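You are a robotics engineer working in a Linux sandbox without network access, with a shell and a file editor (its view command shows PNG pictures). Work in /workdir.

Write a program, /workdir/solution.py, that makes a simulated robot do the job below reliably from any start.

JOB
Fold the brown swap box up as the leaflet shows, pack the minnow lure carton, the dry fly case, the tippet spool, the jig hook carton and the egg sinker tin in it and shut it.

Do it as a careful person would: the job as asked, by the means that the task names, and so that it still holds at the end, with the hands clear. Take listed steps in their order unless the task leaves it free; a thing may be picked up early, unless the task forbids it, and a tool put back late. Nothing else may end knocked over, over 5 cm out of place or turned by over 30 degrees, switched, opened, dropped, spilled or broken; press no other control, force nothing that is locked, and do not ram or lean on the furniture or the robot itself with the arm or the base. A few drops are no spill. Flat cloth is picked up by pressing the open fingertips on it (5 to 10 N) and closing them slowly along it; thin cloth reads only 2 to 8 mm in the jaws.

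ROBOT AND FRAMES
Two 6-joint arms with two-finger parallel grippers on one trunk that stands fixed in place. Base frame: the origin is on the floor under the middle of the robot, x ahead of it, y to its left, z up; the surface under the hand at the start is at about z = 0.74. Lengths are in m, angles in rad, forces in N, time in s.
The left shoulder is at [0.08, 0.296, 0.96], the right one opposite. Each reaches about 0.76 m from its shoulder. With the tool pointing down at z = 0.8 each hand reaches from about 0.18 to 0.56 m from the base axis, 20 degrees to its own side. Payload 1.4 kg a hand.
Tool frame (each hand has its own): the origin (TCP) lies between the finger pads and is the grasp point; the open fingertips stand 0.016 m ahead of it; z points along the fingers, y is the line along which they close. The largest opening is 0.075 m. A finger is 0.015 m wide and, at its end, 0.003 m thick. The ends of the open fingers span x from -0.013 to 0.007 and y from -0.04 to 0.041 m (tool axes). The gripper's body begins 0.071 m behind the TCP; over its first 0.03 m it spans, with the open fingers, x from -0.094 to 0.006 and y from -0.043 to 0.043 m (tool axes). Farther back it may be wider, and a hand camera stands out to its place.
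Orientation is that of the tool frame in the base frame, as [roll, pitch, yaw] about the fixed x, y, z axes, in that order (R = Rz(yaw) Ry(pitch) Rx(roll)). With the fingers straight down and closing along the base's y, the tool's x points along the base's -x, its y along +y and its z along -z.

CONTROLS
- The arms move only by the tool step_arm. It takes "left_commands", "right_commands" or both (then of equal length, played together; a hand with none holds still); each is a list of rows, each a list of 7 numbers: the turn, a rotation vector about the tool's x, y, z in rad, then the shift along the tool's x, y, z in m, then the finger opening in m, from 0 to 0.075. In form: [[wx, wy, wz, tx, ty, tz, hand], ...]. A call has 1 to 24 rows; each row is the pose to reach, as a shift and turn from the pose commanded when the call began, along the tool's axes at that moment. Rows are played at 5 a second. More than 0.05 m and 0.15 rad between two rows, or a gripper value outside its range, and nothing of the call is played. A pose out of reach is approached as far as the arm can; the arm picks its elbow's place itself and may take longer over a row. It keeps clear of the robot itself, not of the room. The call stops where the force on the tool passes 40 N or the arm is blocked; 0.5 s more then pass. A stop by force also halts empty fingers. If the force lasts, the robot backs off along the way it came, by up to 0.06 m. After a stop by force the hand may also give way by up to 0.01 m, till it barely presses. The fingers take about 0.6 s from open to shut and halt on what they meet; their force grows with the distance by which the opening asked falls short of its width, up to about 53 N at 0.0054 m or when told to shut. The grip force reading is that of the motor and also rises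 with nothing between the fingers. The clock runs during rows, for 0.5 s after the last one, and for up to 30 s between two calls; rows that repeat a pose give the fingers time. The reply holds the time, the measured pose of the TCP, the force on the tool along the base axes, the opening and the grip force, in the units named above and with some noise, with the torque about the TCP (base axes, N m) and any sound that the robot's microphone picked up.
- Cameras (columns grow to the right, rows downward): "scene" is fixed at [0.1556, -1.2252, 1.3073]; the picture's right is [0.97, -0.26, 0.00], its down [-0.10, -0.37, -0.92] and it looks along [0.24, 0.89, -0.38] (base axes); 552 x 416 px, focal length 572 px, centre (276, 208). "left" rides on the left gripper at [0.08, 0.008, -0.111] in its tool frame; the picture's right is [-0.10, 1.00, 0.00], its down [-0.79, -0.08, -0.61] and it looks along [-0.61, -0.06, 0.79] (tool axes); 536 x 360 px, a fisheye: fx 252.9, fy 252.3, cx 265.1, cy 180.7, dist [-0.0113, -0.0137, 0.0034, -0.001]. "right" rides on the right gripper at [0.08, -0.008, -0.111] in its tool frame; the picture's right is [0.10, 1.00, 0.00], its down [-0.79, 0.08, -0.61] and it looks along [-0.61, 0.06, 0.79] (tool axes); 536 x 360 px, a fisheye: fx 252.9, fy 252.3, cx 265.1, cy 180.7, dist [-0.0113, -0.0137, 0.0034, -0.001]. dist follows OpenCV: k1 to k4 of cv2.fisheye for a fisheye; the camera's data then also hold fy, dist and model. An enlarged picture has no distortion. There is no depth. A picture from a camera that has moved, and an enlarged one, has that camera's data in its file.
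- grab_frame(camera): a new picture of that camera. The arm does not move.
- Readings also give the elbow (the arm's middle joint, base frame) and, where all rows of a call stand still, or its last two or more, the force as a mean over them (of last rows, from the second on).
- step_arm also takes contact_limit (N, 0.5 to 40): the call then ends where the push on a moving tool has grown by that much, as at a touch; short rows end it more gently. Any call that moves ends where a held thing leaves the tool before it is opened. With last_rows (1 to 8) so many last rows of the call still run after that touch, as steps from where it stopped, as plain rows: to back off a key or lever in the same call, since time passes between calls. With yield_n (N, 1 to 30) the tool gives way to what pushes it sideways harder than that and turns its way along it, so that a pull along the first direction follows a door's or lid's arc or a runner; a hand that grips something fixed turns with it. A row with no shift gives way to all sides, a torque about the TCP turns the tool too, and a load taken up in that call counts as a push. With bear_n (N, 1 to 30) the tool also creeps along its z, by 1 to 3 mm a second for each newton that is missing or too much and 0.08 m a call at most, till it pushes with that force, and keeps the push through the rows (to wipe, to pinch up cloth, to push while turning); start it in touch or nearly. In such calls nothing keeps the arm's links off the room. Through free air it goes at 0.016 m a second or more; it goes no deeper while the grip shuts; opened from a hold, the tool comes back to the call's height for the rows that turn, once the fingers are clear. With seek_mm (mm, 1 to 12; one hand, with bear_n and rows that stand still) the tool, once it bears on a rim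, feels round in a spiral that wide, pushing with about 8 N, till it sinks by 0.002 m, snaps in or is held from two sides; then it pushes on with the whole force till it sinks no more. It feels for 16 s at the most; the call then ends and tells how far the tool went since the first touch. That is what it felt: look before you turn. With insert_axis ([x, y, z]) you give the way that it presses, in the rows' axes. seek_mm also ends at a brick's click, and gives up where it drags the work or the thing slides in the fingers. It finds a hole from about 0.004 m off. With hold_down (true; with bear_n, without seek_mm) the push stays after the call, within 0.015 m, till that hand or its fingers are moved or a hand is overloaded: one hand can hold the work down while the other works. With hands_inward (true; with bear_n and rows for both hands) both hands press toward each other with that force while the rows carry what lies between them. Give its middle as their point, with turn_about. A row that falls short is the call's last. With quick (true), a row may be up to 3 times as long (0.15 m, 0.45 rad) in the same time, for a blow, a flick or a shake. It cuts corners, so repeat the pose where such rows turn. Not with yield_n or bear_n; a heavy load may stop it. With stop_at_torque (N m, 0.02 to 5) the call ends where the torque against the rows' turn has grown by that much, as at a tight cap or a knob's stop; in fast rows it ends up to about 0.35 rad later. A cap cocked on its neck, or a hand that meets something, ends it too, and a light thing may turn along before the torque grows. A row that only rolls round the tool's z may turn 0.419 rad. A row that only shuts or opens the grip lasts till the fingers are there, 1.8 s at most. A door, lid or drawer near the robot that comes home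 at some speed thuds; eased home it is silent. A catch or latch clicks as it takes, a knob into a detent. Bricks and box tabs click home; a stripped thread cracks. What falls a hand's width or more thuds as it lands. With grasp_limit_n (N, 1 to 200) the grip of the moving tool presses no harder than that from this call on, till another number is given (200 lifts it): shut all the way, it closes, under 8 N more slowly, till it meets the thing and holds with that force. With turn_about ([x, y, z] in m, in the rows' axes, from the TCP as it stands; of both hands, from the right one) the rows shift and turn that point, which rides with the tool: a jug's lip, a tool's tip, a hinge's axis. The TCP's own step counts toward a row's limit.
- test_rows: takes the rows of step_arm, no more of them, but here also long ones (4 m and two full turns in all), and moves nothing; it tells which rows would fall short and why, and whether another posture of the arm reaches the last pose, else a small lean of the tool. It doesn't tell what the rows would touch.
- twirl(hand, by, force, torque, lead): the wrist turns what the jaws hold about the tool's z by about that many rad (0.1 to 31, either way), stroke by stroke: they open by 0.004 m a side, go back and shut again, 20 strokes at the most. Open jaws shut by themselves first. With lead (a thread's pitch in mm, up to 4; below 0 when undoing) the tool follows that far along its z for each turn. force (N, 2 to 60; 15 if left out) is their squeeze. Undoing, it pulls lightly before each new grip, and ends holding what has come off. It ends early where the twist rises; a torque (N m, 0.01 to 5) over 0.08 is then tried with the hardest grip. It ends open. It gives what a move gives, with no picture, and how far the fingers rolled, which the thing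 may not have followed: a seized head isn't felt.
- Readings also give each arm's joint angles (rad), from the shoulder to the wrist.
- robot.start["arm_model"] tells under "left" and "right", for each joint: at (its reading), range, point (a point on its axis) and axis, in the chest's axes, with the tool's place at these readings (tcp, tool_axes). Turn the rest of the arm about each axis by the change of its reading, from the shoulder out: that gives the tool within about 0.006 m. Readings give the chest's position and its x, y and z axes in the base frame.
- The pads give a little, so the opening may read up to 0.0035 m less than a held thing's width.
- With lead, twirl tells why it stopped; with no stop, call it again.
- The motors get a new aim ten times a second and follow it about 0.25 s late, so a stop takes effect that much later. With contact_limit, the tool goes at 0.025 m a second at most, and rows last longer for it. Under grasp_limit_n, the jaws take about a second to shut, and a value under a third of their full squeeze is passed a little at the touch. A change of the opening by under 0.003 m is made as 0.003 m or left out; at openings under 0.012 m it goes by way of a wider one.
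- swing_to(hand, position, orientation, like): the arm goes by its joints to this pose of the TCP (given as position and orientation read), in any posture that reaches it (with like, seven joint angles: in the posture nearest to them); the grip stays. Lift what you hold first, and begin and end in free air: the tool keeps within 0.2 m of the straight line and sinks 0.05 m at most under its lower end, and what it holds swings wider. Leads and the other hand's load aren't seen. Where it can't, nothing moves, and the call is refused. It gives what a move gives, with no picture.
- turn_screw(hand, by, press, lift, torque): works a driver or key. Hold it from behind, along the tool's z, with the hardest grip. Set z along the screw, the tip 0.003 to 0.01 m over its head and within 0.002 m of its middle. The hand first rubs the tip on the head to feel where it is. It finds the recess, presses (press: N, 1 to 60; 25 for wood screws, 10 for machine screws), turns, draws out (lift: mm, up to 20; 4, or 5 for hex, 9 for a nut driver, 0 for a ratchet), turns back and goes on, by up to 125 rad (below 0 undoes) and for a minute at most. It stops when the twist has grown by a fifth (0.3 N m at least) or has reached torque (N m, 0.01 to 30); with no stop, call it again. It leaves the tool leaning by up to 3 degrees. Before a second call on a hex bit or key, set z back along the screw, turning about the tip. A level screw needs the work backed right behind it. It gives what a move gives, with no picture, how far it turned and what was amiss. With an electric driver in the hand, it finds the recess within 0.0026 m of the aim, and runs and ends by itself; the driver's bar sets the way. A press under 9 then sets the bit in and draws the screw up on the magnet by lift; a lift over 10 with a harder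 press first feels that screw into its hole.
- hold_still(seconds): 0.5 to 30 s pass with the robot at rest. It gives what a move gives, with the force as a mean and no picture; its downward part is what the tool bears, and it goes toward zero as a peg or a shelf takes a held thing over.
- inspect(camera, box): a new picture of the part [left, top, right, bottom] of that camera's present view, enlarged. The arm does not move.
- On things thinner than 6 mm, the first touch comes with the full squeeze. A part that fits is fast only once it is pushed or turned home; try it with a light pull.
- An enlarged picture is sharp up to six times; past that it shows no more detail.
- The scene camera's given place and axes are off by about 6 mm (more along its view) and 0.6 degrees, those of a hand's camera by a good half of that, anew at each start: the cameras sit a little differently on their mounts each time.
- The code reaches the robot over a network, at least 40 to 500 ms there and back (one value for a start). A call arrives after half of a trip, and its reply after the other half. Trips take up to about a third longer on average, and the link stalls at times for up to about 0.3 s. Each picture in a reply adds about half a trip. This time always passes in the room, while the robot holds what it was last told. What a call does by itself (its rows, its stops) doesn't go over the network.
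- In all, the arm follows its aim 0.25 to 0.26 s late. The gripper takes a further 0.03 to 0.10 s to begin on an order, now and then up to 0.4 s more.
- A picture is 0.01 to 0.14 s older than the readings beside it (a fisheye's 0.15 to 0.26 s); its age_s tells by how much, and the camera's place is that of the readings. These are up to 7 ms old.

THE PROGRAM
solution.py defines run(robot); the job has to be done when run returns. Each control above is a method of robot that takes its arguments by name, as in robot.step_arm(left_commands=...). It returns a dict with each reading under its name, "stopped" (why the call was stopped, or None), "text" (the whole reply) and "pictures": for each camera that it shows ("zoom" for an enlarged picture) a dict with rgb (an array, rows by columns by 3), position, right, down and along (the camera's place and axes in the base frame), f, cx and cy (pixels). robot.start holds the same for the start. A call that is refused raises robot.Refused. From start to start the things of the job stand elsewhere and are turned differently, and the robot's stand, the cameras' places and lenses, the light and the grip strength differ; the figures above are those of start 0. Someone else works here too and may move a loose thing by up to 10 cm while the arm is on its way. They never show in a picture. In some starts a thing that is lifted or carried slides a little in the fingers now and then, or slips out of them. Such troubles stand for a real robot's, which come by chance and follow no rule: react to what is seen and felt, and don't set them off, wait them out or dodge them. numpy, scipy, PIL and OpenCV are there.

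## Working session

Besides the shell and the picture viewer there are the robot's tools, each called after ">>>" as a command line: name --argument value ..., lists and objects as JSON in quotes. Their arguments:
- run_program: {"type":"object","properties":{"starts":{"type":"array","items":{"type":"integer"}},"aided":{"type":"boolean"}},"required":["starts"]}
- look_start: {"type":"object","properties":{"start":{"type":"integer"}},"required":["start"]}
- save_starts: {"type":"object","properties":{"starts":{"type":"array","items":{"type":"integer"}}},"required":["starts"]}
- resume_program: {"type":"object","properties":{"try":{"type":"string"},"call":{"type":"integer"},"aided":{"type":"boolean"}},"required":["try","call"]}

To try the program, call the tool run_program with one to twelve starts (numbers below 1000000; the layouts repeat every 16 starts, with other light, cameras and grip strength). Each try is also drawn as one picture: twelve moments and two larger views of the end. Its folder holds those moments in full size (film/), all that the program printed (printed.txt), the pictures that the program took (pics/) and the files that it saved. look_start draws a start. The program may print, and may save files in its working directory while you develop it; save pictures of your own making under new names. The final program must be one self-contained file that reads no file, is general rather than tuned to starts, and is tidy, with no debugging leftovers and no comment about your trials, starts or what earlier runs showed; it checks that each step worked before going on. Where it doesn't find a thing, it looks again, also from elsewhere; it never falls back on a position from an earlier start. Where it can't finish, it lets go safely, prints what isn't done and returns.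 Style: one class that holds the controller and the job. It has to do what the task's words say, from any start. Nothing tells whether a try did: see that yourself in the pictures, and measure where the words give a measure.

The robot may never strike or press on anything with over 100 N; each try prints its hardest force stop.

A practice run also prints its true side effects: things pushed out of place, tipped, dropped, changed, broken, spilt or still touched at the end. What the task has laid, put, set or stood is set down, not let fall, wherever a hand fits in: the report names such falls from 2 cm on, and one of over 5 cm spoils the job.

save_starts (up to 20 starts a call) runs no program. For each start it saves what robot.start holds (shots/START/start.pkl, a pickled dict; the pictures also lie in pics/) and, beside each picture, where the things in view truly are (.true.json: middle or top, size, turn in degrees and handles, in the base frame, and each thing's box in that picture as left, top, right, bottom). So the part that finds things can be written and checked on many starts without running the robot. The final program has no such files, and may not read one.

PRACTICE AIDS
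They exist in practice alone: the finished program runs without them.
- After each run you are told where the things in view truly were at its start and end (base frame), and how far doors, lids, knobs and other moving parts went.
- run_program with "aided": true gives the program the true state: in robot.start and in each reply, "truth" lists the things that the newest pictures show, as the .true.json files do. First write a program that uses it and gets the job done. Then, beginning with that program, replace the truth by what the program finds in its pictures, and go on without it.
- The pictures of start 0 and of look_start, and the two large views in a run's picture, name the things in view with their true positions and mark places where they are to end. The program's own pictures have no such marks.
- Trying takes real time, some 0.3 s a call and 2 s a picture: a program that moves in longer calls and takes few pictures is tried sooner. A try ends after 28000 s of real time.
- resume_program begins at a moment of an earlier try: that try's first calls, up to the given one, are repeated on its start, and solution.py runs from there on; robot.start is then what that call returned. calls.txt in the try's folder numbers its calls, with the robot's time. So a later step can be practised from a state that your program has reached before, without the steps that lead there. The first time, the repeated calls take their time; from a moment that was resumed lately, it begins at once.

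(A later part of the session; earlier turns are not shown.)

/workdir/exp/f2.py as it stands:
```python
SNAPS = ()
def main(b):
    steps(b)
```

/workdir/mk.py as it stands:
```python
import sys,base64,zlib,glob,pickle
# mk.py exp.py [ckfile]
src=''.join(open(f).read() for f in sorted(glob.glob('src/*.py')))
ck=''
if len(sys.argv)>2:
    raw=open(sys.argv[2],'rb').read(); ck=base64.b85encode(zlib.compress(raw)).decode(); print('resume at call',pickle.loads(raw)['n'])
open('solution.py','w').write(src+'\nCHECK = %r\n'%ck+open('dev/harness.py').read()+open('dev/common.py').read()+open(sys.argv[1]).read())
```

```bash
cd /workdir && ls && wc -l src/*.py solution.py
```

```text
bak
chk.py
dev
dry.py
dryall.sh
e1.py
e2.py
e3.py
ed.py
exp
geo.py
last.sh
lg.sh
log.txt
lp.sh
lq.sh
ls.sh
mc.py
mcall.sh
mk.py
mk.sh
mkck.py
mkclean.py
model.py
mont.py
ms.sh
off.py
pics
rc.py
rob.py
runs
shots
solution.py
src
src_old1
src_old2
start0
t1.py
t10.py
t11.py
t12.py
t13.py
t14.py
t15.py
t16.py
t17.py
t18.py
t19.py
t2.py
t20.py
t21.py
t22.py
t23.py
t24.py
t25.py
t26.py
t27.py
t28.py
t29.py
t3.py
t30.py
t31.py
t32.py
t33.py
t34.py
t35.py
t36.py
t37.py
t38.py
t39.py
t4.py
t40.py
t41.py
t42.py
t43.py
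t44.py
t45.py
t46.py
t47.py
t48.py
t49.py
t5.py
t50.py
t51.py
t52.py
t53.py
t54.py
t55.py
t56.py
t57.py
t58.py
t59.py
t6.py
t60.py
t61.py
t7.py
t8.py
t9.py
v
viz.py
wrap.py
   414 src/a_geo.py
   848 src/b_core.py
   495 src/c_fold.py
   300 src/d_lid.py
   285 src/e_pack.py
    49 src/f_job.py
  2524 solution.py
  4915 total
```

```bash
cd /workdir && diff -r bak/src_069 src; cat mkclean.py
```

```text
diff -r bak/src_069/a_geo.py src/a_geo.py
27a28
> WARY = 2
268,270c269,278
< def likeness(rgb, thing):
<     """How much each pixel looks like a thing's colour, and like its label or glare on it; and its saturation,
<     which counts below zero for another hue."""
---
> def mat_hue(cells):
>     """The green mat's hue, from the colours of cells of the table, if it takes up more of them than goods could."""
>     hue, saturation, _ = cv2.cvtColor(cells.reshape(1, -1, 3) / 255, cv2.COLOR_RGB2HSV)[0].T
>     green = hue[(np.abs(hue - 160) < 32) & (saturation > 0.15)]
>     return np.median(green) if len(green) > 700 else np.inf
> 
> 
> def likeness(rgb, thing, mat):
>     """How much each pixel looks like a thing's colour rather than the mat's hue, and like its label or glare on it;
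>     and its saturation, which counts below zero for another hue."""
275c283
<     colour *= np.clip((saturation - thing.saturation) / 0.15 + 0.5, 0, 1)
---
>     colour *= np.clip((saturation - thing.saturation) / 0.15 + 0.5, 0, 1) * np.clip(np.abs(hue - mat) / 4 - 1, 0, 1)
diff -r bak/src_069/e_pack.py src/e_pack.py
70d69
<         image = np.dstack([likeness(view.rgb, thing), self.beside_box(view)])
72c71,73
<         colour = likeness(top, thing)[..., 0] * seen
---
>         mat = mat_hue(top * seen[..., None])
>         image = np.dstack([likeness(view.rgb, thing, mat), self.beside_box(view)])
>         colour = likeness(top, thing, mat)[..., 0] * seen
195,196c196,199
<     def take(self, name, above, touch, wary):
<         """Look once more from just above a thing, come down around it and shut gently. Tells whether it is held."""
---
>     def take(self, name, above, touch, plumb, tries):
>         """Look once more from just above a thing, come down around it and shut gently. Tells whether it is held.
>         The fingers' front edges would squeeze a round thing out, so they go as far as its place seen from straight
>         above, and farther after it got away."""
201,203c204,205
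<         shift = (seen - place) * (1, 1, 0)
<         sure = score > 0.5 and np.linalg.norm(shift) < 0.012
<         if wary and not sure:
---
>         sure = score > 0.5 and np.linalg.norm((seen - place)[:2]) < 0.012
>         if tries < WARY and not sure:
205,206c207,211
<         self.reach("left", pose(above.p + sure * shift), within=0.0015)
<         self.move("left", pose(touch.p + sure * shift), step=0.006)
---
>         shift, ahead = sure * (seen - place) * (1, 1, 0), touch.R[:, 2] * (1, 1, 0)
>         if thing.round and np.linalg.norm((plumb - place)[:2]) < 0.02:
>             shift += np.clip((plumb - place - shift) @ ahead / (ahead @ ahead), 0.01 * (tries % 3), 0.022) * ahead
>         self.reach("left", pose(above.p + shift), within=0.0015)
>         self.move("left", pose(touch.p + shift), step=0.006)
214c219
<     def transfer(self, name, wary):
---
>     def transfer(self, name, tries):
216c221
<         While wary, do so only if the thing is plain to see and the fingers have ample room.
---
>         In the first tries, do so only if the thing is plain to see and the fingers have ample room.
224a230,232
>         if self.shapes[name].round and self.oversee("left", vec(*self.goods[name][:2], TABLE), 0.11):
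>             look_again("left")
>         plumb = self.goods[name]
229c237
<         if thing.height > HEADROOM or wary and crowded:
---
>         if thing.height > HEADROOM or tries < WARY and crowded:
232c240
<         held = self.take(name, above, touch, wary)
---
>         held = self.take(name, above, touch, plumb, tries)
271a280
>                 self.transfer(name, tries[name])
273d281
<                 self.transfer(name, tries[name] < 3)
"""the final file: the sources without the development hooks"""
import glob, re, sys
s = ''.join(open(f).read() for f in sorted(glob.glob('src/*.py')))
s = re.sub(r'    def (note|trace|spotted|probe|remark)\(.*\n        pass\n\n', '', s)
s = re.sub(r'(?m)^ +self\.(note|trace|spotted|probe|remark)\(.*\n', '', s)
compile(s, 'solution.py', 'exec')
open(sys.argv[1] if len(sys.argv) > 1 else 'solution.py', 'w').write(s)
print(s.count('\n'), 'lines, longest', max(map(len, s.split('\n'))))
```

```bash
cd /workdir && sed -n 150,290p src/e_pack.py && cat src/f_job.py && python3 mk.py exp/f2.py && wc -l solution.py
```

```text
        return spots[np.argmax(20 * room - np.linalg.norm(spots[:, :2] - thing.slot, axis=1))]

    def slot_paths(self, *spots):
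        """Ways to come down on places in the box with a thing between the fingers."""
        for tilt, sway in ((20, 0), (28, 0), (34, 0), (34, 10), (34, 18)):
            R = self.facing(ry(-sway) @ lean(-90, tilt, -90))
            yield [pose(self.world((*spot[:2], z)), R, 0) for spot in spots for z in (CARRY, 0.032, 0.002)]

    def pick_paths(self, name):
        """Ways to take a thing across its width and carry it over the box, those with room for the fingers first."""
        thing, (x, y, yaw), options = self.shapes[name], self.goods[name], []
        over = self.first_fit("left", self.slot_paths(thing.slot))[0]
        tilt, ahead = math.degrees(math.asin(-over.R[2, 0])), math.degrees(self.x[5]) - 90
        most = min(22, math.degrees((thing.height - 0.011) / thing.width))
        sways = [0] if thing.round else vec(0, 0.5, -0.5, 1, -1) * most
        for heading in range(-180, 180, 10) if thing.round else (yaw - 90, yaw + 90):
            for slant, sway in itertools.product((tilt, tilt + 10, tilt - 10, 5, -5, -15, -20), sways):
                R = rz(heading + 90) @ ry(-sway) @ lean(-90, slant, -90)
                rooms = {gap: self.clearance(name, (x, y, TABLE + BOARD) + jaws(gap) @ R.T)
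                         for gap in (min(OPEN, thing.width + 0.028), thing.width + 0.014)}
                room, gap = max((min(room, 0.003) + gap / 20, gap) for gap, room in rooms.items())
                cost = abs(slant - tilt) + 3 * abs(sway) + 5 * (1 - cos(heading - ahead)) - 8000 * room
                options.append((cost, len(options), R, gap))
        for _, _, R, gap in sorted(options):
            down = [pose(vec(x, y, TABLE + z), R, gap) for z in (0.08, max(0.036, thing.height + 0.012), 0.004)]
            midway = pose((down[0].p + over.p) / 2, R @ rot(unrot(R.T @ over.R) / 2))
            yield [*down, pose(vec(x, y, TABLE + CARRY), R, 0), midway, over]

    def push_aside(self, name, R):
        """Slide a crowded thing toward free room under the fingertips; tip a too tall one with a rising push."""
        def room(shift):
            rim = thing.rim @ rz(place[2]).T + self.foot(place) + shift
            return min(self.clearance(name, rim), 0.025) - 0.05 * np.linalg.norm(top + shift - self.home - BOARD_MIDDLE)

        thing, place = self.shapes[name], self.goods[name]
        gap, depth, force = (thing.width - 0.016, 0, 5) if thing.height < HEADROOM else (thing.width + 0.02, 0.028, 0)
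        top = self.foot(place) + thing.height * UP
        shift = max((side * (0.03 + 0.75 * depth) * unit(R[:, 1] * (1, 1, 0)) for side in (1, -1)), key=room)
        self.reach("left", pose(top + 0.008 * UP, R, gap), step=0.012, within=0.002)
        stroke = [pose(top + way - share * depth * UP, force=-force * UP)
                  for way, share in ((0, 1), (0, 1), (shift, 0.2), (shift, 0.2))]
        self.move("left", *stroke, pose(), step=0.004)
        self.probe("left", "aside")
        self.move("left", pose(vec(*(top + shift)[:2], TABLE + 0.08)), pose(gap=OPEN), step=0.01)
        place[:2] += shift[:2]

    def take(self, name, above, touch, plumb, tries):
        """Look once more from just above a thing, come down around it and shut gently. Tells whether it is held.
        The fingers' front edges would squeeze a round thing out, so they go as far as its place seen from straight
        above, and farther after it got away."""
        thing, place = self.shapes[name], self.goods[name]
        self.reach("left", above, step=0.012, within=0.003)
        score, _, seen = self.spot(self.shoot("left"), thing, place)
        self.spotted(None, name, score + 10, seen, thing)
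        sure = score > 0.5 and np.linalg.norm((seen - place)[:2]) < 0.012
        if tries < WARY and not sure:
            return False
        shift, ahead = sure * (seen - place) * (1, 1, 0), touch.R[:, 2] * (1, 1, 0)
        if thing.round and np.linalg.norm((plumb - place)[:2]) < 0.02:
            shift += np.clip((plumb - place - shift) @ ahead / (ahead @ ahead), 0.01 * (tries % 3), 0.022) * ahead
        self.reach("left", pose(above.p + shift), within=0.0015)
        self.move("left", pose(touch.p + shift), step=0.006)
        self.reach("left", pose(vec(*self.aimed("left")[0][:2], self.tool("left")[0][2] + 0.002)), within=0.0015)
        self.probe("left", "astride")
        if min(self.finger("left", side)[2] for side in (1, -1)) > TABLE + 0.019:
            return False
        shut = pose(self.aimed("left")[0] - (touch.gap - thing.width) / 2 * abs(touch.R[2, 1]) * UP, gap=0)
        return self.move("left", *[shut] * 10, grasp_limit_n=GENTLE) and self.arms["left"].gap > 0.015

    def transfer(self, name, tries):
        """Take a thing, carry it low, and set it down in the box; it counts as laid if it stayed between the fingers.
        In the first tries, do so only if the thing is plain to see and the fingers have ample room.
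        If the box has gone out of sight or reach, carry the thing back."""
        def look_again(hand):
            if not self.locate(name):
                raise RuntimeError("the %s is not in sight" % name)

        arm = self.arms["left"]
        if name not in self.goods:
            look_again("left")
        if self.shapes[name].round and self.oversee("left", vec(*self.goods[name][:2], TABLE), 0.11):
            look_again("left")
        plumb = self.goods[name]
        _, above, touch, lifted, _, over = self.approach("left", lambda: self.pick_paths(name), look_again)
        thing, foot = self.shapes[name], self.foot(self.goods[name])
        crowded = not self.over_box(foot) and self.clearance(name, foot + jaws(thing.width + 0.02) @ touch.R.T) < 0.002
        self.laid.pop(name, None)
        if thing.height > HEADROOM or tries < WARY and crowded:
            self.push_aside(name, touch.R)
            return
        held = self.take(name, above, touch, plumb, tries)
        self.probe("left", "grasp")
        if held and self.move("left", lifted, over, step=0.015) and arm.gap > 0.015:
            try:
                self.look()
                slot = self.free_slot(name)
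                over, above, down = self.first_fit("left", self.slot_paths(slot))
            except RuntimeError:
                self.move("left", lifted, step=0.015)
                raise
            aimed = self.reach("left", over, above, step=0.012, within=0.0015)
            if aimed and self.move("left", down, down, step=0.005) and arm.gap > 0.015:
                self.laid[name] = slot
            self.probe("left", "laid")
        self.goods[name][:2] = self.tool("left")[0][:2]
        self.set_down()

    def set_down(self):
        """Lower what the left hand holds, unless it is down, let it go and rise."""
        arm, (x, y, z) = self.arms["left"], self.aimed("left")[0]
        if arm.grip == 0 and arm.gap > 0.015 and z > TABLE + 0.01:
            self.move("left", pose(vec(x, y, TABLE + 0.008)), step=0.006)
        self.move("left", *[pose(gap=min(OPEN, arm.gap + 0.01))] * 3)
        self.move("left", pose(vec(x, y, TABLE + 0.08)), step=0.01, grasp_limit_n=200)

    def pack(self):
        """Lay the goods in the box one by one, till all are seen there."""
        def slots():
            return self.slot_paths(*(thing.slot for thing in GOODS.values()))

        def slots_and_flap():
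            return (a + b for a in slots() for b in self.flap_paths())

        self.stand_tray(dict(left=slots_and_flap, right=self.lid_paths), dict(left=slots))
        self.locate(*GOODS)
        tries = dict.fromkeys(GOODS, 0)
        while max(tries.values()) < 7:
            waiting = [name for name in GOODS if not self.packed(name) or name not in self.laid and tries[name] < 4]
            if waiting:
                name = min(waiting, key=tries.get)
                self.transfer(name, tries[name])
                tries[name] += 1
                self.locate(name)
            elif self.locate(*GOODS) and all(map(self.packed, GOODS)):
                return
        raise RuntimeError("the %s does not go in" % name)

    # ------------------------------------------------------------------ the job

    def let_go(self):
        """Set down what is held and take both hands out of the way, as far as that can be done."""
        troubles = RuntimeError, self.robot.Refused
        if self.arms["left"].grip == 0 and self.arms["left"].gap > 0.02:
            with contextlib.suppress(*troubles):
                self.set_down()
        for hands in (HANDS, ["right"], ["left"]):
            with contextlib.suppress(*troubles):
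                self.withdraw(*hands)

    def persist(self, step):
        """Do a step; after a failure, let go, look at the box and go on with what is left of it.
        Gives the last trouble if the step stays undone."""
        for attempt in range(3):
            try:
                if attempt and self.calibrated:
                    self.survey("right")
                    self.withdraw("right")
                return step()
            except (RuntimeError, ValueError, cv2.error, self.robot.Refused) as error:
                trouble = error
                self.remark("TROUBLE", repr(error))
                self.let_go()
        return trouble

    def work(self):
        """Do the steps in the leaflet's order, and say what is left undone."""
        steps = [(self.find, "find the blank"),
                 (self.fold_sides, "fold up the sides"),
                 (self.fold_ears, "fold in the ears"),
                 (self.fold_front, "fold and lock the front wall"),
                 (self.fold_back, "raise the back wall and the lid"),
                 (self.fold_wings, "fold the lid's wings and flap"),
                 (self.pack, "pack the goods"),
                 (self.shut, "shut the box")]
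        for i, (step, _) in enumerate(steps):
            trouble = self.persist(step)
            if trouble:
                print("Stopped because %s. Not done: %s." % (trouble, "; ".join(words for _, words in steps[i:])))
                return
        self.let_go()
        print("The box is folded, packed and shut.")


def run(robot):
    BoxPacker(robot).work()
2524 solution.py
```

>>> run_program --starts '[160014,160030,160046,160001,160017,160011,160027,160013,160002,160004,160009,160007]'

```text
start 160014: the program ran to its end; ended at 1779 s after 977 calls; force stops 1, the hardest at 40 N; side effects: none; picture: runs/072_start160014/film.png
truly, at the start (base frame, m): brown swap box middle [0.45, -0.29, 0.741], turned -180.0 degrees; minnow lure carton middle [0.566, 0.007, 0.76], turned -100.0 degrees; brown swap box inside top [0.45, -0.292, 0.743], turned -180.0 degrees; dry fly case middle [0.488, 0.06, 0.757], turned -100.0 degrees; tippet spool middle [0.401, -0.023, 0.757], turned 109.0 degrees; jig hook carton middle [0.473, -0.031, 0.757], turned -100.0 degrees; egg sinker tin middle [0.313, 0.052, 0.755], turned 3.0 degrees; brown swap box right front ear middle [0.327, -0.185, 0.741], turned to -0.0 degrees (shut 90.0, open 0.0); brown swap box right side middle [0.327, -0.29, 0.741], turned to 0.0 degrees (shut 90.0, open 0.0); swap goods board middle [0.462, 0.024, 0.744], turned -100.0 degrees; brown swap box front wall middle [0.45, -0.187, 0.741], turned to -0.0 degrees (shut 90.0, open 0.0); brown swap box wall top middle [0.45, -0.162, 0.741], turned to -0.0 degrees (shut 90.0, open 0.0); brown swap box inner wall middle [0.45, -0.138, 0.741], turned to 0.0 degrees (shut 90.0, open 0.0); brown swap box right back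 ear middle [0.327, -0.393, 0.741], turned to 0.0 degrees (shut 90.0, open 0.0); brown swap box back wall middle [0.45, -0.394, 0.741], turned to -0.0 degrees (shut 90.0, open 0.0); brown swap box left front ear middle [0.573, -0.185, 0.741], turned to -0.0 degrees (shut 90.0, open 0.0)
truly, at the end (base frame, m): brown swap box middle [0.356, -0.215, 0.741], turned 161.0 degrees; brown swap box inside top [0.356, -0.217, 0.743], turned 161.0 degrees; brown swap box back wall middle [0.329, -0.294, 0.763], turned to 87.0 degrees (shut 90.0, open 0.0); brown swap box right back ear middle [0.258, -0.265, 0.763], turned to 89.3 degrees (shut 90.0, open 0.0); brown swap box lid middle [0.354, -0.222, 0.784], turned to 93.1 degrees (shut 90.0, open 0.0); brown swap box right lid wing middle [0.262, -0.188, 0.768], turned to 87.6 degrees (shut 90.0, open 0.0); brown swap box left side middle [0.453, -0.248, 0.763], turned to 89.1 degrees (shut 90.0, open 0.0); brown swap box right side middle [0.26, -0.183, 0.763], turned to 89.3 degrees (shut 90.0, open 0.0); brown swap box wall top middle [0.381, -0.141, 0.785], turned to 81.5 degrees (shut 90.0, open 0.0); brown swap box lid flap middle [0.379, -0.149, 0.767], turned to 86.4 degrees (shut 90.0, open 0.0); brown swap box inner wall middle [0.38, -0.145, 0.764], turned to 97.5 degrees (shut 90.0, open 0.0); brown swap box front wall middle [0.382, -0.138, 0.763], turned to 89.4 degrees (shut 90.0, open 0.0); brown swap box right front ear middle [0.311, -0.117, 0.763], turned to 89.5 degrees (shut 90.0, open 0.0)
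truly, parts that move: brown swap box right front ear turns from 90 (shut) to 0 (open) degrees: -0 at the start, -12.1 to 159.4 on the way, 89.5 at the end; brown swap box right side turns from 90 (shut) to 0 (open) degrees: 0 at the start, 0 to 140.2 on the way, 89.3 at the end; brown swap box front wall turns from 90 (shut) to 0 (open) degrees: -0 at the start, -0.8 to 90.9 on the way, 89.4 at the end; brown swap box wall top turns from 90 (shut) to 0 (open) degrees: -0 at the start, -0 to 96.7 on the way, 81.5 at the end; brown swap box inner wall turns from 90 (shut) to 0 (open) degrees: 0 at the start, 0 to 106.9 on the way, 97.5 at the end; brown swap box right back ear turns from 90 (shut) to 0 (open) degrees: 0 at the start, -12.1 to 145.4 on the way, 89.3 at the end; brown swap box back wall turns from 90 (shut) to 0 (open) degrees: -0 at the start, -0 to 90.6 on the way, 87 at the end; brown swap box left front ear turns from 90 (shut) to 0 (open) degrees: -0 at the start, -26.6 to 154.4 on the way, 89.5 at the end

start 160030: the program ran to its end; ended at 1767 s after 959 calls; force stops 0; side effects: none; picture: runs/072_start160030/film.png
truly, at the start (base frame, m): brown swap box middle [0.45, -0.29, 0.741], turned -180.0 degrees; minnow lure carton middle [0.566, 0.007, 0.76], turned -100.0 degrees; brown swap box inside top [0.45, -0.292, 0.743], turned -180.0 degrees; dry fly case middle [0.488, 0.06, 0.757], turned -100.0 degrees; tippet spool middle [0.401, -0.023, 0.757], turned 109.0 degrees; jig hook carton middle [0.473, -0.031, 0.757], turned -100.0 degrees; egg sinker tin middle [0.313, 0.052, 0.755], turned 3.0 degrees; brown swap box right side middle [0.327, -0.29, 0.741], turned to 0.0 degrees (shut 90.0, open 0.0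); brown swap box right front ear middle [0.327, -0.185, 0.741], turned to -0.0 degrees (shut 90.0, open 0.0); brown swap box right back ear middle [0.327, -0.393, 0.741], turned to 0.0 degrees (shut 90.0, open 0.0); brown swap box front wall middle [0.45, -0.187, 0.741], turned to -0.0 degrees (shut 90.0, open 0.0); brown swap box wall top middle [0.45, -0.162, 0.741], turned to -0.0 degrees (shut 90.0, open 0.0); brown swap box inner wall middle [0.45, -0.138, 0.741], turned to 0.0 degrees (shut 90.0, open 0.0); brown swap box back wall middle [0.45, -0.394, 0.741], turned to -0.0 degrees (shut 90.0, open 0.0); swap goods board middle [0.462, 0.024, 0.744], turned -100.0 degrees; brown swap box right lid wing middle [0.337, -0.494, 0.741], turned to 0.0 degrees (shut 90.0, open 0.0)
truly, at the end (base frame, m): brown swap box middle [0.349, -0.224, 0.741], turned 161.0 degrees; brown swap box inside top [0.348, -0.226, 0.743], turned 161.0 degrees; brown swap box back wall middle [0.323, -0.303, 0.763], turned to 87.2 degrees (shut 90.0, open 0.0); brown swap box left back ear middle [0.397, -0.323, 0.763], turned to 89.7 degrees (shut 90.0, open 0.0); brown swap box right back ear middle [0.25, -0.274, 0.763], turned to 89.3 degrees (shut 90.0, open 0.0); brown swap box lid middle [0.347, -0.231, 0.784], turned to 92.8 degrees (shut 90.0, open 0.0); brown swap box left lid wing middle [0.44, -0.259, 0.768], turned to 87.6 degrees (shut 90.0, open 0.0); brown swap box left side middle [0.445, -0.257, 0.763], turned to 89.1 degrees (shut 90.0, open 0.0); brown swap box right lid wing middle [0.255, -0.197, 0.768], turned to 87.9 degrees (shut 90.0, open 0.0); brown swap box right side middle [0.252, -0.192, 0.763], turned to 89.1 degrees (shut 90.0, open 0.0); brown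 swap box wall top middle [0.374, -0.15, 0.785], turned to 82.0 degrees (shut 90.0, open 0.0); brown swap box lid flap middle [0.371, -0.158, 0.767], turned to 86.7 degrees (shut 90.0, open 0.0); brown swap box inner wall middle [0.373, -0.153, 0.764], turned to 97.0 degrees (shut 90.0, open 0.0); brown swap box front wall middle [0.375, -0.147, 0.763], turned to 89.4 degrees (shut 90.0, open 0.0); brown swap box right front ear middle [0.303, -0.126, 0.763], turned to 89.5 degrees (shut 90.0, open 0.0)
truly, parts that move: brown swap box right side turns from 90 (shut) to 0 (open) degrees: 0 at the start, 0 to 138.5 on the way, 89.1 at the end; brown swap box right front ear turns from 90 (shut) to 0 (open) degrees: -0 at the start, -8.8 to 160.1 on the way, 89.5 at the end; brown swap box right back ear turns from 90 (shut) to 0 (open) degrees: 0 at the start, -8.7 to 149.1 on the way, 89.3 at the end; brown swap box front wall turns from 90 (shut) to 0 (open) degrees: -0 at the start, -0.6 to 90.9 on the way, 89.4 at the end; brown swap box wall top turns from 90 (shut) to 0 (open) degrees: -0 at the start, -0 to 96.2 on the way, 82 at the end; brown swap box inner wall turns from 90 (shut) to 0 (open) degrees: 0 at the start, 0 to 106.1 on the way, 97 at the end; brown swap box back wall turns from 90 (shut) to 0 (open) degrees: -0 at the start, -0.2 to 90.6 on the way, 87.2 at the end; brown swap box right lid wing turns from 90 (shut) to 0 (open) degrees: 0 at the start, 0 to 147.4 on the way, 87.9 at the end

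start 160046: the program ran to its end; ended at 1616 s after 923 calls; force stops 0; side effects: none; picture: runs/072_start160046/film.png
truly, at the start (base frame, m): brown swap box middle [0.45, -0.29, 0.741], turned -180.0 degrees; minnow lure carton middle [0.566, 0.007, 0.76], turned -100.0 degrees; brown swap box inside top [0.45, -0.292, 0.743], turned -180.0 degrees; dry fly case middle [0.488, 0.06, 0.757], turned -100.0 degrees; tippet spool middle [0.401, -0.023, 0.757], turned 109.0 degrees; jig hook carton middle [0.473, -0.031, 0.757], turned -100.0 degrees; egg sinker tin middle [0.313, 0.052, 0.755], turned 3.0 degrees; brown swap box right front ear middle [0.327, -0.185, 0.741], turned to -0.0 degrees (shut 90.0, open 0.0); swap goods board middle [0.462, 0.024, 0.744], turned -100.0 degrees; brown swap box right side middle [0.327, -0.29, 0.741], turned to 0.0 degrees (shut 90.0, open 0.0); brown swap box wall top middle [0.45, -0.162, 0.741], turned to -0.0 degrees (shut 90.0, open 0.0); brown swap box front wall middle [0.45, -0.187, 0.741], turned to -0.0 degrees (shut 90.0, open 0.0); brown swap box inner wall middle [0.45, -0.138, 0.741], turned to 0.0 degrees (shut 90.0, open 0.0); brown swap box right back ear middle [0.327, -0.393, 0.741], turned to 0.0 degrees (shut 90.0, open 0.0); brown swap box back wall middle [0.45, -0.394, 0.741], turned to -0.0 degrees (shut 90.0, open 0.0); brown swap box left front ear middle [0.573, -0.185, 0.741], turned to -0.0 degrees (shut 90.0, open 0.0)
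truly, at the end (base frame, m): brown swap box middle [0.353, -0.223, 0.741], turned 162.0 degrees; brown swap box inside top [0.352, -0.225, 0.743], turned 162.0 degrees; brown swap box back wall middle [0.327, -0.301, 0.763], turned to 87.3 degrees (shut 90.0, open 0.0); brown swap box left back ear middle [0.401, -0.322, 0.763], turned to 89.9 degrees (shut 90.0, open 0.0); brown swap box right back ear middle [0.254, -0.273, 0.763], turned to 89.8 degrees (shut 90.0, open 0.0); brown swap box lid middle [0.351, -0.23, 0.785], turned to 92.4 degrees (shut 90.0, open 0.0); brown swap box left lid wing middle [0.444, -0.258, 0.768], turned to 87.9 degrees (shut 90.0, open 0.0); brown swap box right lid wing middle [0.259, -0.196, 0.768], turned to 88.4 degrees (shut 90.0, open 0.0); brown swap box left side middle [0.449, -0.255, 0.763], turned to 89.0 degrees (shut 90.0, open 0.0); brown swap box right side middle [0.256, -0.191, 0.763], turned to 89.0 degrees (shut 90.0, open 0.0); brown swap box wall top middle [0.378, -0.149, 0.785], turned to 79.4 degrees (shut 90.0, open 0.0); brown swap box lid flap middle [0.375, -0.156, 0.768], turned to 87.1 degrees (shut 90.0, open 0.0); brown swap box inner wall middle [0.376, -0.152, 0.765], turned to 99.5 degrees (shut 90.0, open 0.0); brown swap box front wall middle [0.379, -0.146, 0.763], turned to 89.4 degrees (shut 90.0, open 0.0); brown swap box left front ear middle [0.449, -0.173, 0.763], turned to 89.5 degrees (shut 90.0, open 0.0); brown swap box right front ear middle [0.307, -0.125, 0.763], turned to 89.5 degrees (shut 90.0, open 0.0)
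truly, parts that move: brown swap box right front ear turns from 90 (shut) to 0 (open) degrees: -0 at the start, -14.1 to 161.2 on the way, 89.5 at the end; brown swap box right side turns from 90 (shut) to 0 (open) degrees: 0 at the start, 0 to 141.1 on the way, 89 at the end; brown swap box wall top turns from 90 (shut) to 0 (open) degrees: -0 at the start, -0 to 95 on the way, 79.4 at the end; brown swap box front wall turns from 90 (shut) to 0 (open) degrees: -0 at the start, -0.8 to 91 on the way, 89.4 at the end; brown swap box inner wall turns from 90 (shut) to 0 (open) degrees: 0 at the start, 0 to 107.7 on the way, 99.5 at the end; brown swap box right back ear turns from 90 (shut) to 0 (open) degrees: 0 at the start, -14 to 143.5 on the way, 89.8 at the end; brown swap box back wall turns from 90 (shut) to 0 (open) degrees: -0 at the start, -0.2 to 90.6 on the way, 87.3 at the end; brown swap box left front ear turns from 90 (shut) to 0 (open) degrees: -0 at the start, -27 to 152 on the way, 89.5 at the end

start 160001: the program ran to its end; ended at 2266 s after 1190 calls; force stops 0; side effects: none; picture: runs/072_start160001/film.png
truly, at the start (base frame, m): brown swap box middle [0.5, -0.24, 0.741], turned -180.0 degrees; minnow lure carton middle [0.605, 0.08, 0.76], turned -90.0 degrees; brown swap box inside top [0.5, -0.242, 0.743], turned -180.0 degrees; dry fly case middle [0.52, 0.12, 0.757], turned -90.0 degrees; tippet spool middle [0.373, 0.18, 0.756], turned 121.0 degrees; jig hook carton middle [0.52, 0.028, 0.757], turned -90.0 degrees; egg sinker tin middle [0.409, 0.077, 0.758], turned -174.0 degrees; brown swap box right side middle [0.377, -0.24, 0.741], turned to 0.0 degrees (shut 90.0, open 0.0); brown swap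 box right front ear middle [0.377, -0.135, 0.741], turned to -0.0 degrees (shut 90.0, open 0.0); brown swap box right back ear middle [0.377, -0.343, 0.741], turned to 0.0 degrees (shut 90.0, open 0.0); brown swap box front wall middle [0.5, -0.137, 0.741], turned to -0.0 degrees (shut 90.0, open 0.0); brown swap box wall top middle [0.5, -0.112, 0.741], turned to -0.0 degrees (shut 90.0, open 0.0); brown swap box inner wall middle [0.5, -0.088, 0.741], turned to 0.0 degrees (shut 90.0, open 0.0); brown swap box back wall middle [0.5, -0.344, 0.741], turned to -0.0 degrees (shut 90.0, open 0.0); brown swap box right lid wing middle [0.387, -0.444, 0.741], turned to 0.0 degrees (shut 90.0, open 0.0); brown swap box lid middle [0.5, -0.442, 0.741], turned to 0.0 degrees (shut 90.0, open 0.0)
truly, at the end (base frame, m): brown swap box middle [0.382, -0.166, 0.741], turned 173.0 degrees; minnow lure carton middle [0.576, -0.03, 0.761], turned -105.0 degrees; brown swap box inside top [0.381, -0.167, 0.743], turned 173.0 degrees; dry fly case middle [0.392, -0.151, 0.752], turned -97.0 degrees; tippet spool middle [0.32, -0.198, 0.752], turned 123.0 degrees; jig hook carton middle [0.327, -0.141, 0.752], turned -97.0 degrees; egg sinker tin middle [0.387, -0.215, 0.753], turned -173.0 degrees; brown swap box lid flap middle [0.358, -0.355, 0.91], turned to 66.4 degrees (shut 90.0, open 0.0); brown swap box lid middle [0.362, -0.322, 0.832], turned to 18.2 degrees (shut 90.0, open 0.0); brown swap box right lid wing middle [0.267, -0.298, 0.844], turned to 88.2 degrees (shut 90.0, open 0.0); brown swap box left lid wing middle [0.46, -0.322, 0.844], turned to 88.3 degrees (shut 90.0, open 0.0); brown swap box back wall middle [0.369, -0.264, 0.755], turned to 38.4 degrees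 (shut 90.0, open 0.0); brown swap box right back ear middle [0.295, -0.232, 0.763], turned to 93.2 degrees (shut 90.0, open 0.0); brown swap box left back ear middle [0.449, -0.254, 0.763], turned to 86.9 degrees (shut 90.0, open 0.0); brown swap box right side middle [0.281, -0.153, 0.763], turned to 89.9 degrees (shut 90.0, open 0.0); brown swap box left side middle [0.483, -0.178, 0.763], turned to 88.7 degrees (shut 90.0, open 0.0)
truly, parts that move: brown swap box right side turns from 90 (shut) to 0 (open) degrees: 0 at the start, 0 to 140.9 on the way, 89.9 at the end; brown swap box right front ear turns from 90 (shut) to 0 (open) degrees: -0 at the start, -13.8 to 154.7 on the way, 89.6 at the end; brown swap box right back ear turns from 90 (shut) to 0 (open) degrees: 0 at the start, -13.8 to 156.3 on the way, 93.2 at the end; brown swap box front wall turns from 90 (shut) to 0 (open) degrees: -0 at the start, -1.1 to 90.8 on the way, 89.4 at the end; brown swap box wall top turns from 90 (shut) to 0 (open) degrees: -0 at the start, -0 to 98.2 on the way, 80.8 at the end; brown swap box inner wall turns from 90 (shut) to 0 (open) degrees: 0 at the start, 0 to 108.1 on the way, 98.2 at the end; brown swap box back wall turns from 90 (shut) to 0 (open) degrees: -0 at the start, -0.9 to 90.7 on the way, 38.4 at the end; brown swap box right lid wing turns from 90 (shut) to 0 (open) degrees: 0 at the start, -0.8 to 147.8 on the way, 88.2 at the end

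start 160017: the program ran to its end; ended at 1618 s after 908 calls; force stops 0; side effects: none; picture: runs/072_start160017/film.png
truly, at the start (base frame, m): brown swap box middle [0.5, -0.24, 0.741], turned -180.0 degrees; minnow lure carton middle [0.605, 0.08, 0.76], turned -90.0 degrees; brown swap box inside top [0.5, -0.242, 0.743], turned -180.0 degrees; dry fly case middle [0.52, 0.12, 0.757], turned -90.0 degrees; tippet spool middle [0.373, 0.18, 0.756], turned 121.0 degrees; jig hook carton middle [0.52, 0.028, 0.757], turned -90.0 degrees; egg sinker tin middle [0.409, 0.077, 0.758], turned -174.0 degrees; brown swap box right side middle [0.377, -0.24, 0.741], turned to 0.0 degrees (shut 90.0, open 0.0); brown swap box right front ear middle [0.377, -0.135, 0.741], turned to -0.0 degrees (shut 90.0, open 0.0); brown swap box right back ear middle [0.377, -0.343, 0.741], turned to 0.0 degrees (shut 90.0, open 0.0); brown swap box front wall middle [0.5, -0.137, 0.741], turned to -0.0 degrees (shut 90.0, open 0.0); brown swap box wall top middle [0.5, -0.112, 0.741], turned to -0.0 degrees (shut 90.0, open 0.0); brown swap box inner wall middle [0.5, -0.088, 0.741], turned to 0.0 degrees (shut 90.0, open 0.0); brown swap box back wall middle [0.5, -0.344, 0.741], turned to -0.0 degrees (shut 90.0, open 0.0); brown swap box right lid wing middle [0.387, -0.444, 0.741], turned to 0.0 degrees (shut 90.0, open 0.0); brown swap box left side middle [0.623, -0.24, 0.741], turned to 0.0 degrees (shut 90.0, open 0.0)
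truly, at the end (base frame, m): brown swap box middle [0.409, -0.194, 0.741], turned 164.0 degrees; brown swap box inside top [0.409, -0.196, 0.743], turned 164.0 degrees; brown swap box back wall middle [0.387, -0.274, 0.763], turned to 87.0 degrees (shut 90.0, open 0.0); brown swap box right back ear middle [0.314, -0.248, 0.763], turned to 89.3 degrees (shut 90.0, open 0.0); brown swap box lid middle [0.407, -0.201, 0.785], turned to 92.9 degrees (shut 90.0, open 0.0); brown swap box right lid wing middle [0.314, -0.171, 0.768], turned to 87.5 degrees (shut 90.0, open 0.0); brown swap box right side middle [0.312, -0.166, 0.763], turned to 90.0 degrees (shut 90.0, open 0.0); brown swap box left side middle [0.507, -0.222, 0.763], turned to 89.1 degrees (shut 90.0, open 0.0); brown swap box wall top middle [0.431, -0.119, 0.785], turned to 81.4 degrees (shut 90.0, open 0.0); brown swap box lid flap middle [0.429, -0.127, 0.767], turned to 86.5 degrees (shut 90.0, open 0.0); brown swap box inner wall middle [0.43, -0.122, 0.764], turned to 97.5 degrees (shut 90.0, open 0.0); brown swap box right front ear middle [0.36, -0.098, 0.763], turned to 89.6 degrees (shut 90.0, open 0.0); brown swap box front wall middle [0.432, -0.115, 0.763], turned to 89.4 degrees (shut 90.0, open 0.0)
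truly, parts that move: brown swap box right side turns from 90 (shut) to 0 (open) degrees: 0 at the start, 0 to 140.3 on the way, 90 at the end; brown swap box right front ear turns from 90 (shut) to 0 (open) degrees: -0 at the start, -12.5 to 155.6 on the way, 89.6 at the end; brown swap box right back ear turns from 90 (shut) to 0 (open) degrees: 0 at the start, -12.4 to 154.5 on the way, 89.3 at the end; brown swap box front wall turns from 90 (shut) to 0 (open) degrees: -0 at the start, -0.7 to 90.8 on the way, 89.4 at the end; brown swap box wall top turns from 90 (shut) to 0 (open) degrees: -0 at the start, -0 to 97.6 on the way, 81.4 at the end; brown swap box inner wall turns from 90 (shut) to 0 (open) degrees: 0 at the start, 0 to 106.7 on the way, 97.5 at the end; brown swap box back wall turns from 90 (shut) to 0 (open) degrees: -0 at the start, -0.4 to 90.7 on the way, 87 at the end; brown swap box right lid wing turns from 90 (shut) to 0 (open) degrees: 0 at the start, -0.5 to 147.7 on the way, 87.5 at the end

start 160011: the program ran to its end; ended at 1434 s after 747 calls; force stops 0; side effects: none; picture: runs/072_start160011/film.png
truly, at the start (base frame, m): brown swap box middle [0.4, -0.19, 0.741], turned -180.0 degrees; minnow lure carton middle [0.505, 0.13, 0.76], turned -90.0 degrees; brown swap box inside top [0.4, -0.192, 0.743], turned -180.0 degrees; dry fly case middle [0.42, 0.17, 0.757], turned -90.0 degrees; tippet spool middle [0.506, 0.03, 0.756], turned -71.0 degrees; jig hook carton middle [0.42, 0.078, 0.757], turned -90.0 degrees; egg sinker tin middle [0.351, 0.072, 0.758], turned -84.0 degrees; brown swap box right side middle [0.277, -0.19, 0.741], turned to 0.0 degrees (shut 90.0, open 0.0); brown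 swap box right front ear middle [0.277, -0.085, 0.741], turned to -0.0 degrees (shut 90.0, open 0.0); brown swap box front wall middle [0.4, -0.087, 0.741], turned to -0.0 degrees (shut 90.0, open 0.0); brown swap box wall top middle [0.4, -0.062, 0.741], turned to -0.0 degrees (shut 90.0, open 0.0); brown swap box inner wall middle [0.4, -0.038, 0.741], turned to 0.0 degrees (shut 90.0, open 0.0); brown swap box right back ear middle [0.277, -0.293, 0.741], turned to 0.0 degrees (shut 90.0, open 0.0); brown swap box back wall middle [0.4, -0.294, 0.741], turned to -0.0 degrees (shut 90.0, open 0.0); brown swap box left side middle [0.523, -0.19, 0.741], turned to 0.0 degrees (shut 90.0, open 0.0); brown swap box left front ear middle [0.523, -0.085, 0.741], turned to -0.0 degrees (shut 90.0, open 0.0)
truly, at the end (base frame, m): brown swap box middle [0.391, -0.187, 0.741], turned 170.0 degrees; brown swap box inside top [0.391, -0.189, 0.743], turned 170.0 degrees; brown swap box back wall middle [0.376, -0.269, 0.763], turned to 87.0 degrees (shut 90.0, open 0.0); brown swap box right back ear middle [0.301, -0.25, 0.763], turned to 89.3 degrees (shut 90.0, open 0.0); brown swap box lid middle [0.39, -0.194, 0.784], turned to 93.1 degrees (shut 90.0, open 0.0); brown swap box right lid wing middle [0.294, -0.174, 0.768], turned to 87.6 degrees (shut 90.0, open 0.0); brown swap box right side middle [0.291, -0.169, 0.763], turned to 90.1 degrees (shut 90.0, open 0.0); swap goods board middle [0.4, 0.13, 0.744], turned -90.0 degrees; brown swap box left side middle [0.491, -0.206, 0.763], turned to 89.1 degrees (shut 90.0, open 0.0); brown swap box wall top middle [0.406, -0.11, 0.785], turned to 81.1 degrees (shut 90.0, open 0.0); brown swap box lid flap middle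 [0.404, -0.118, 0.767], turned to 86.4 degrees (shut 90.0, open 0.0); brown swap box inner wall middle [0.405, -0.114, 0.764], turned to 97.9 degrees (shut 90.0, open 0.0); brown swap box right front ear middle [0.332, -0.097, 0.763], turned to 89.6 degrees (shut 90.0, open 0.0); brown swap box front wall middle [0.406, -0.107, 0.763], turned to 89.4 degrees (shut 90.0, open 0.0)
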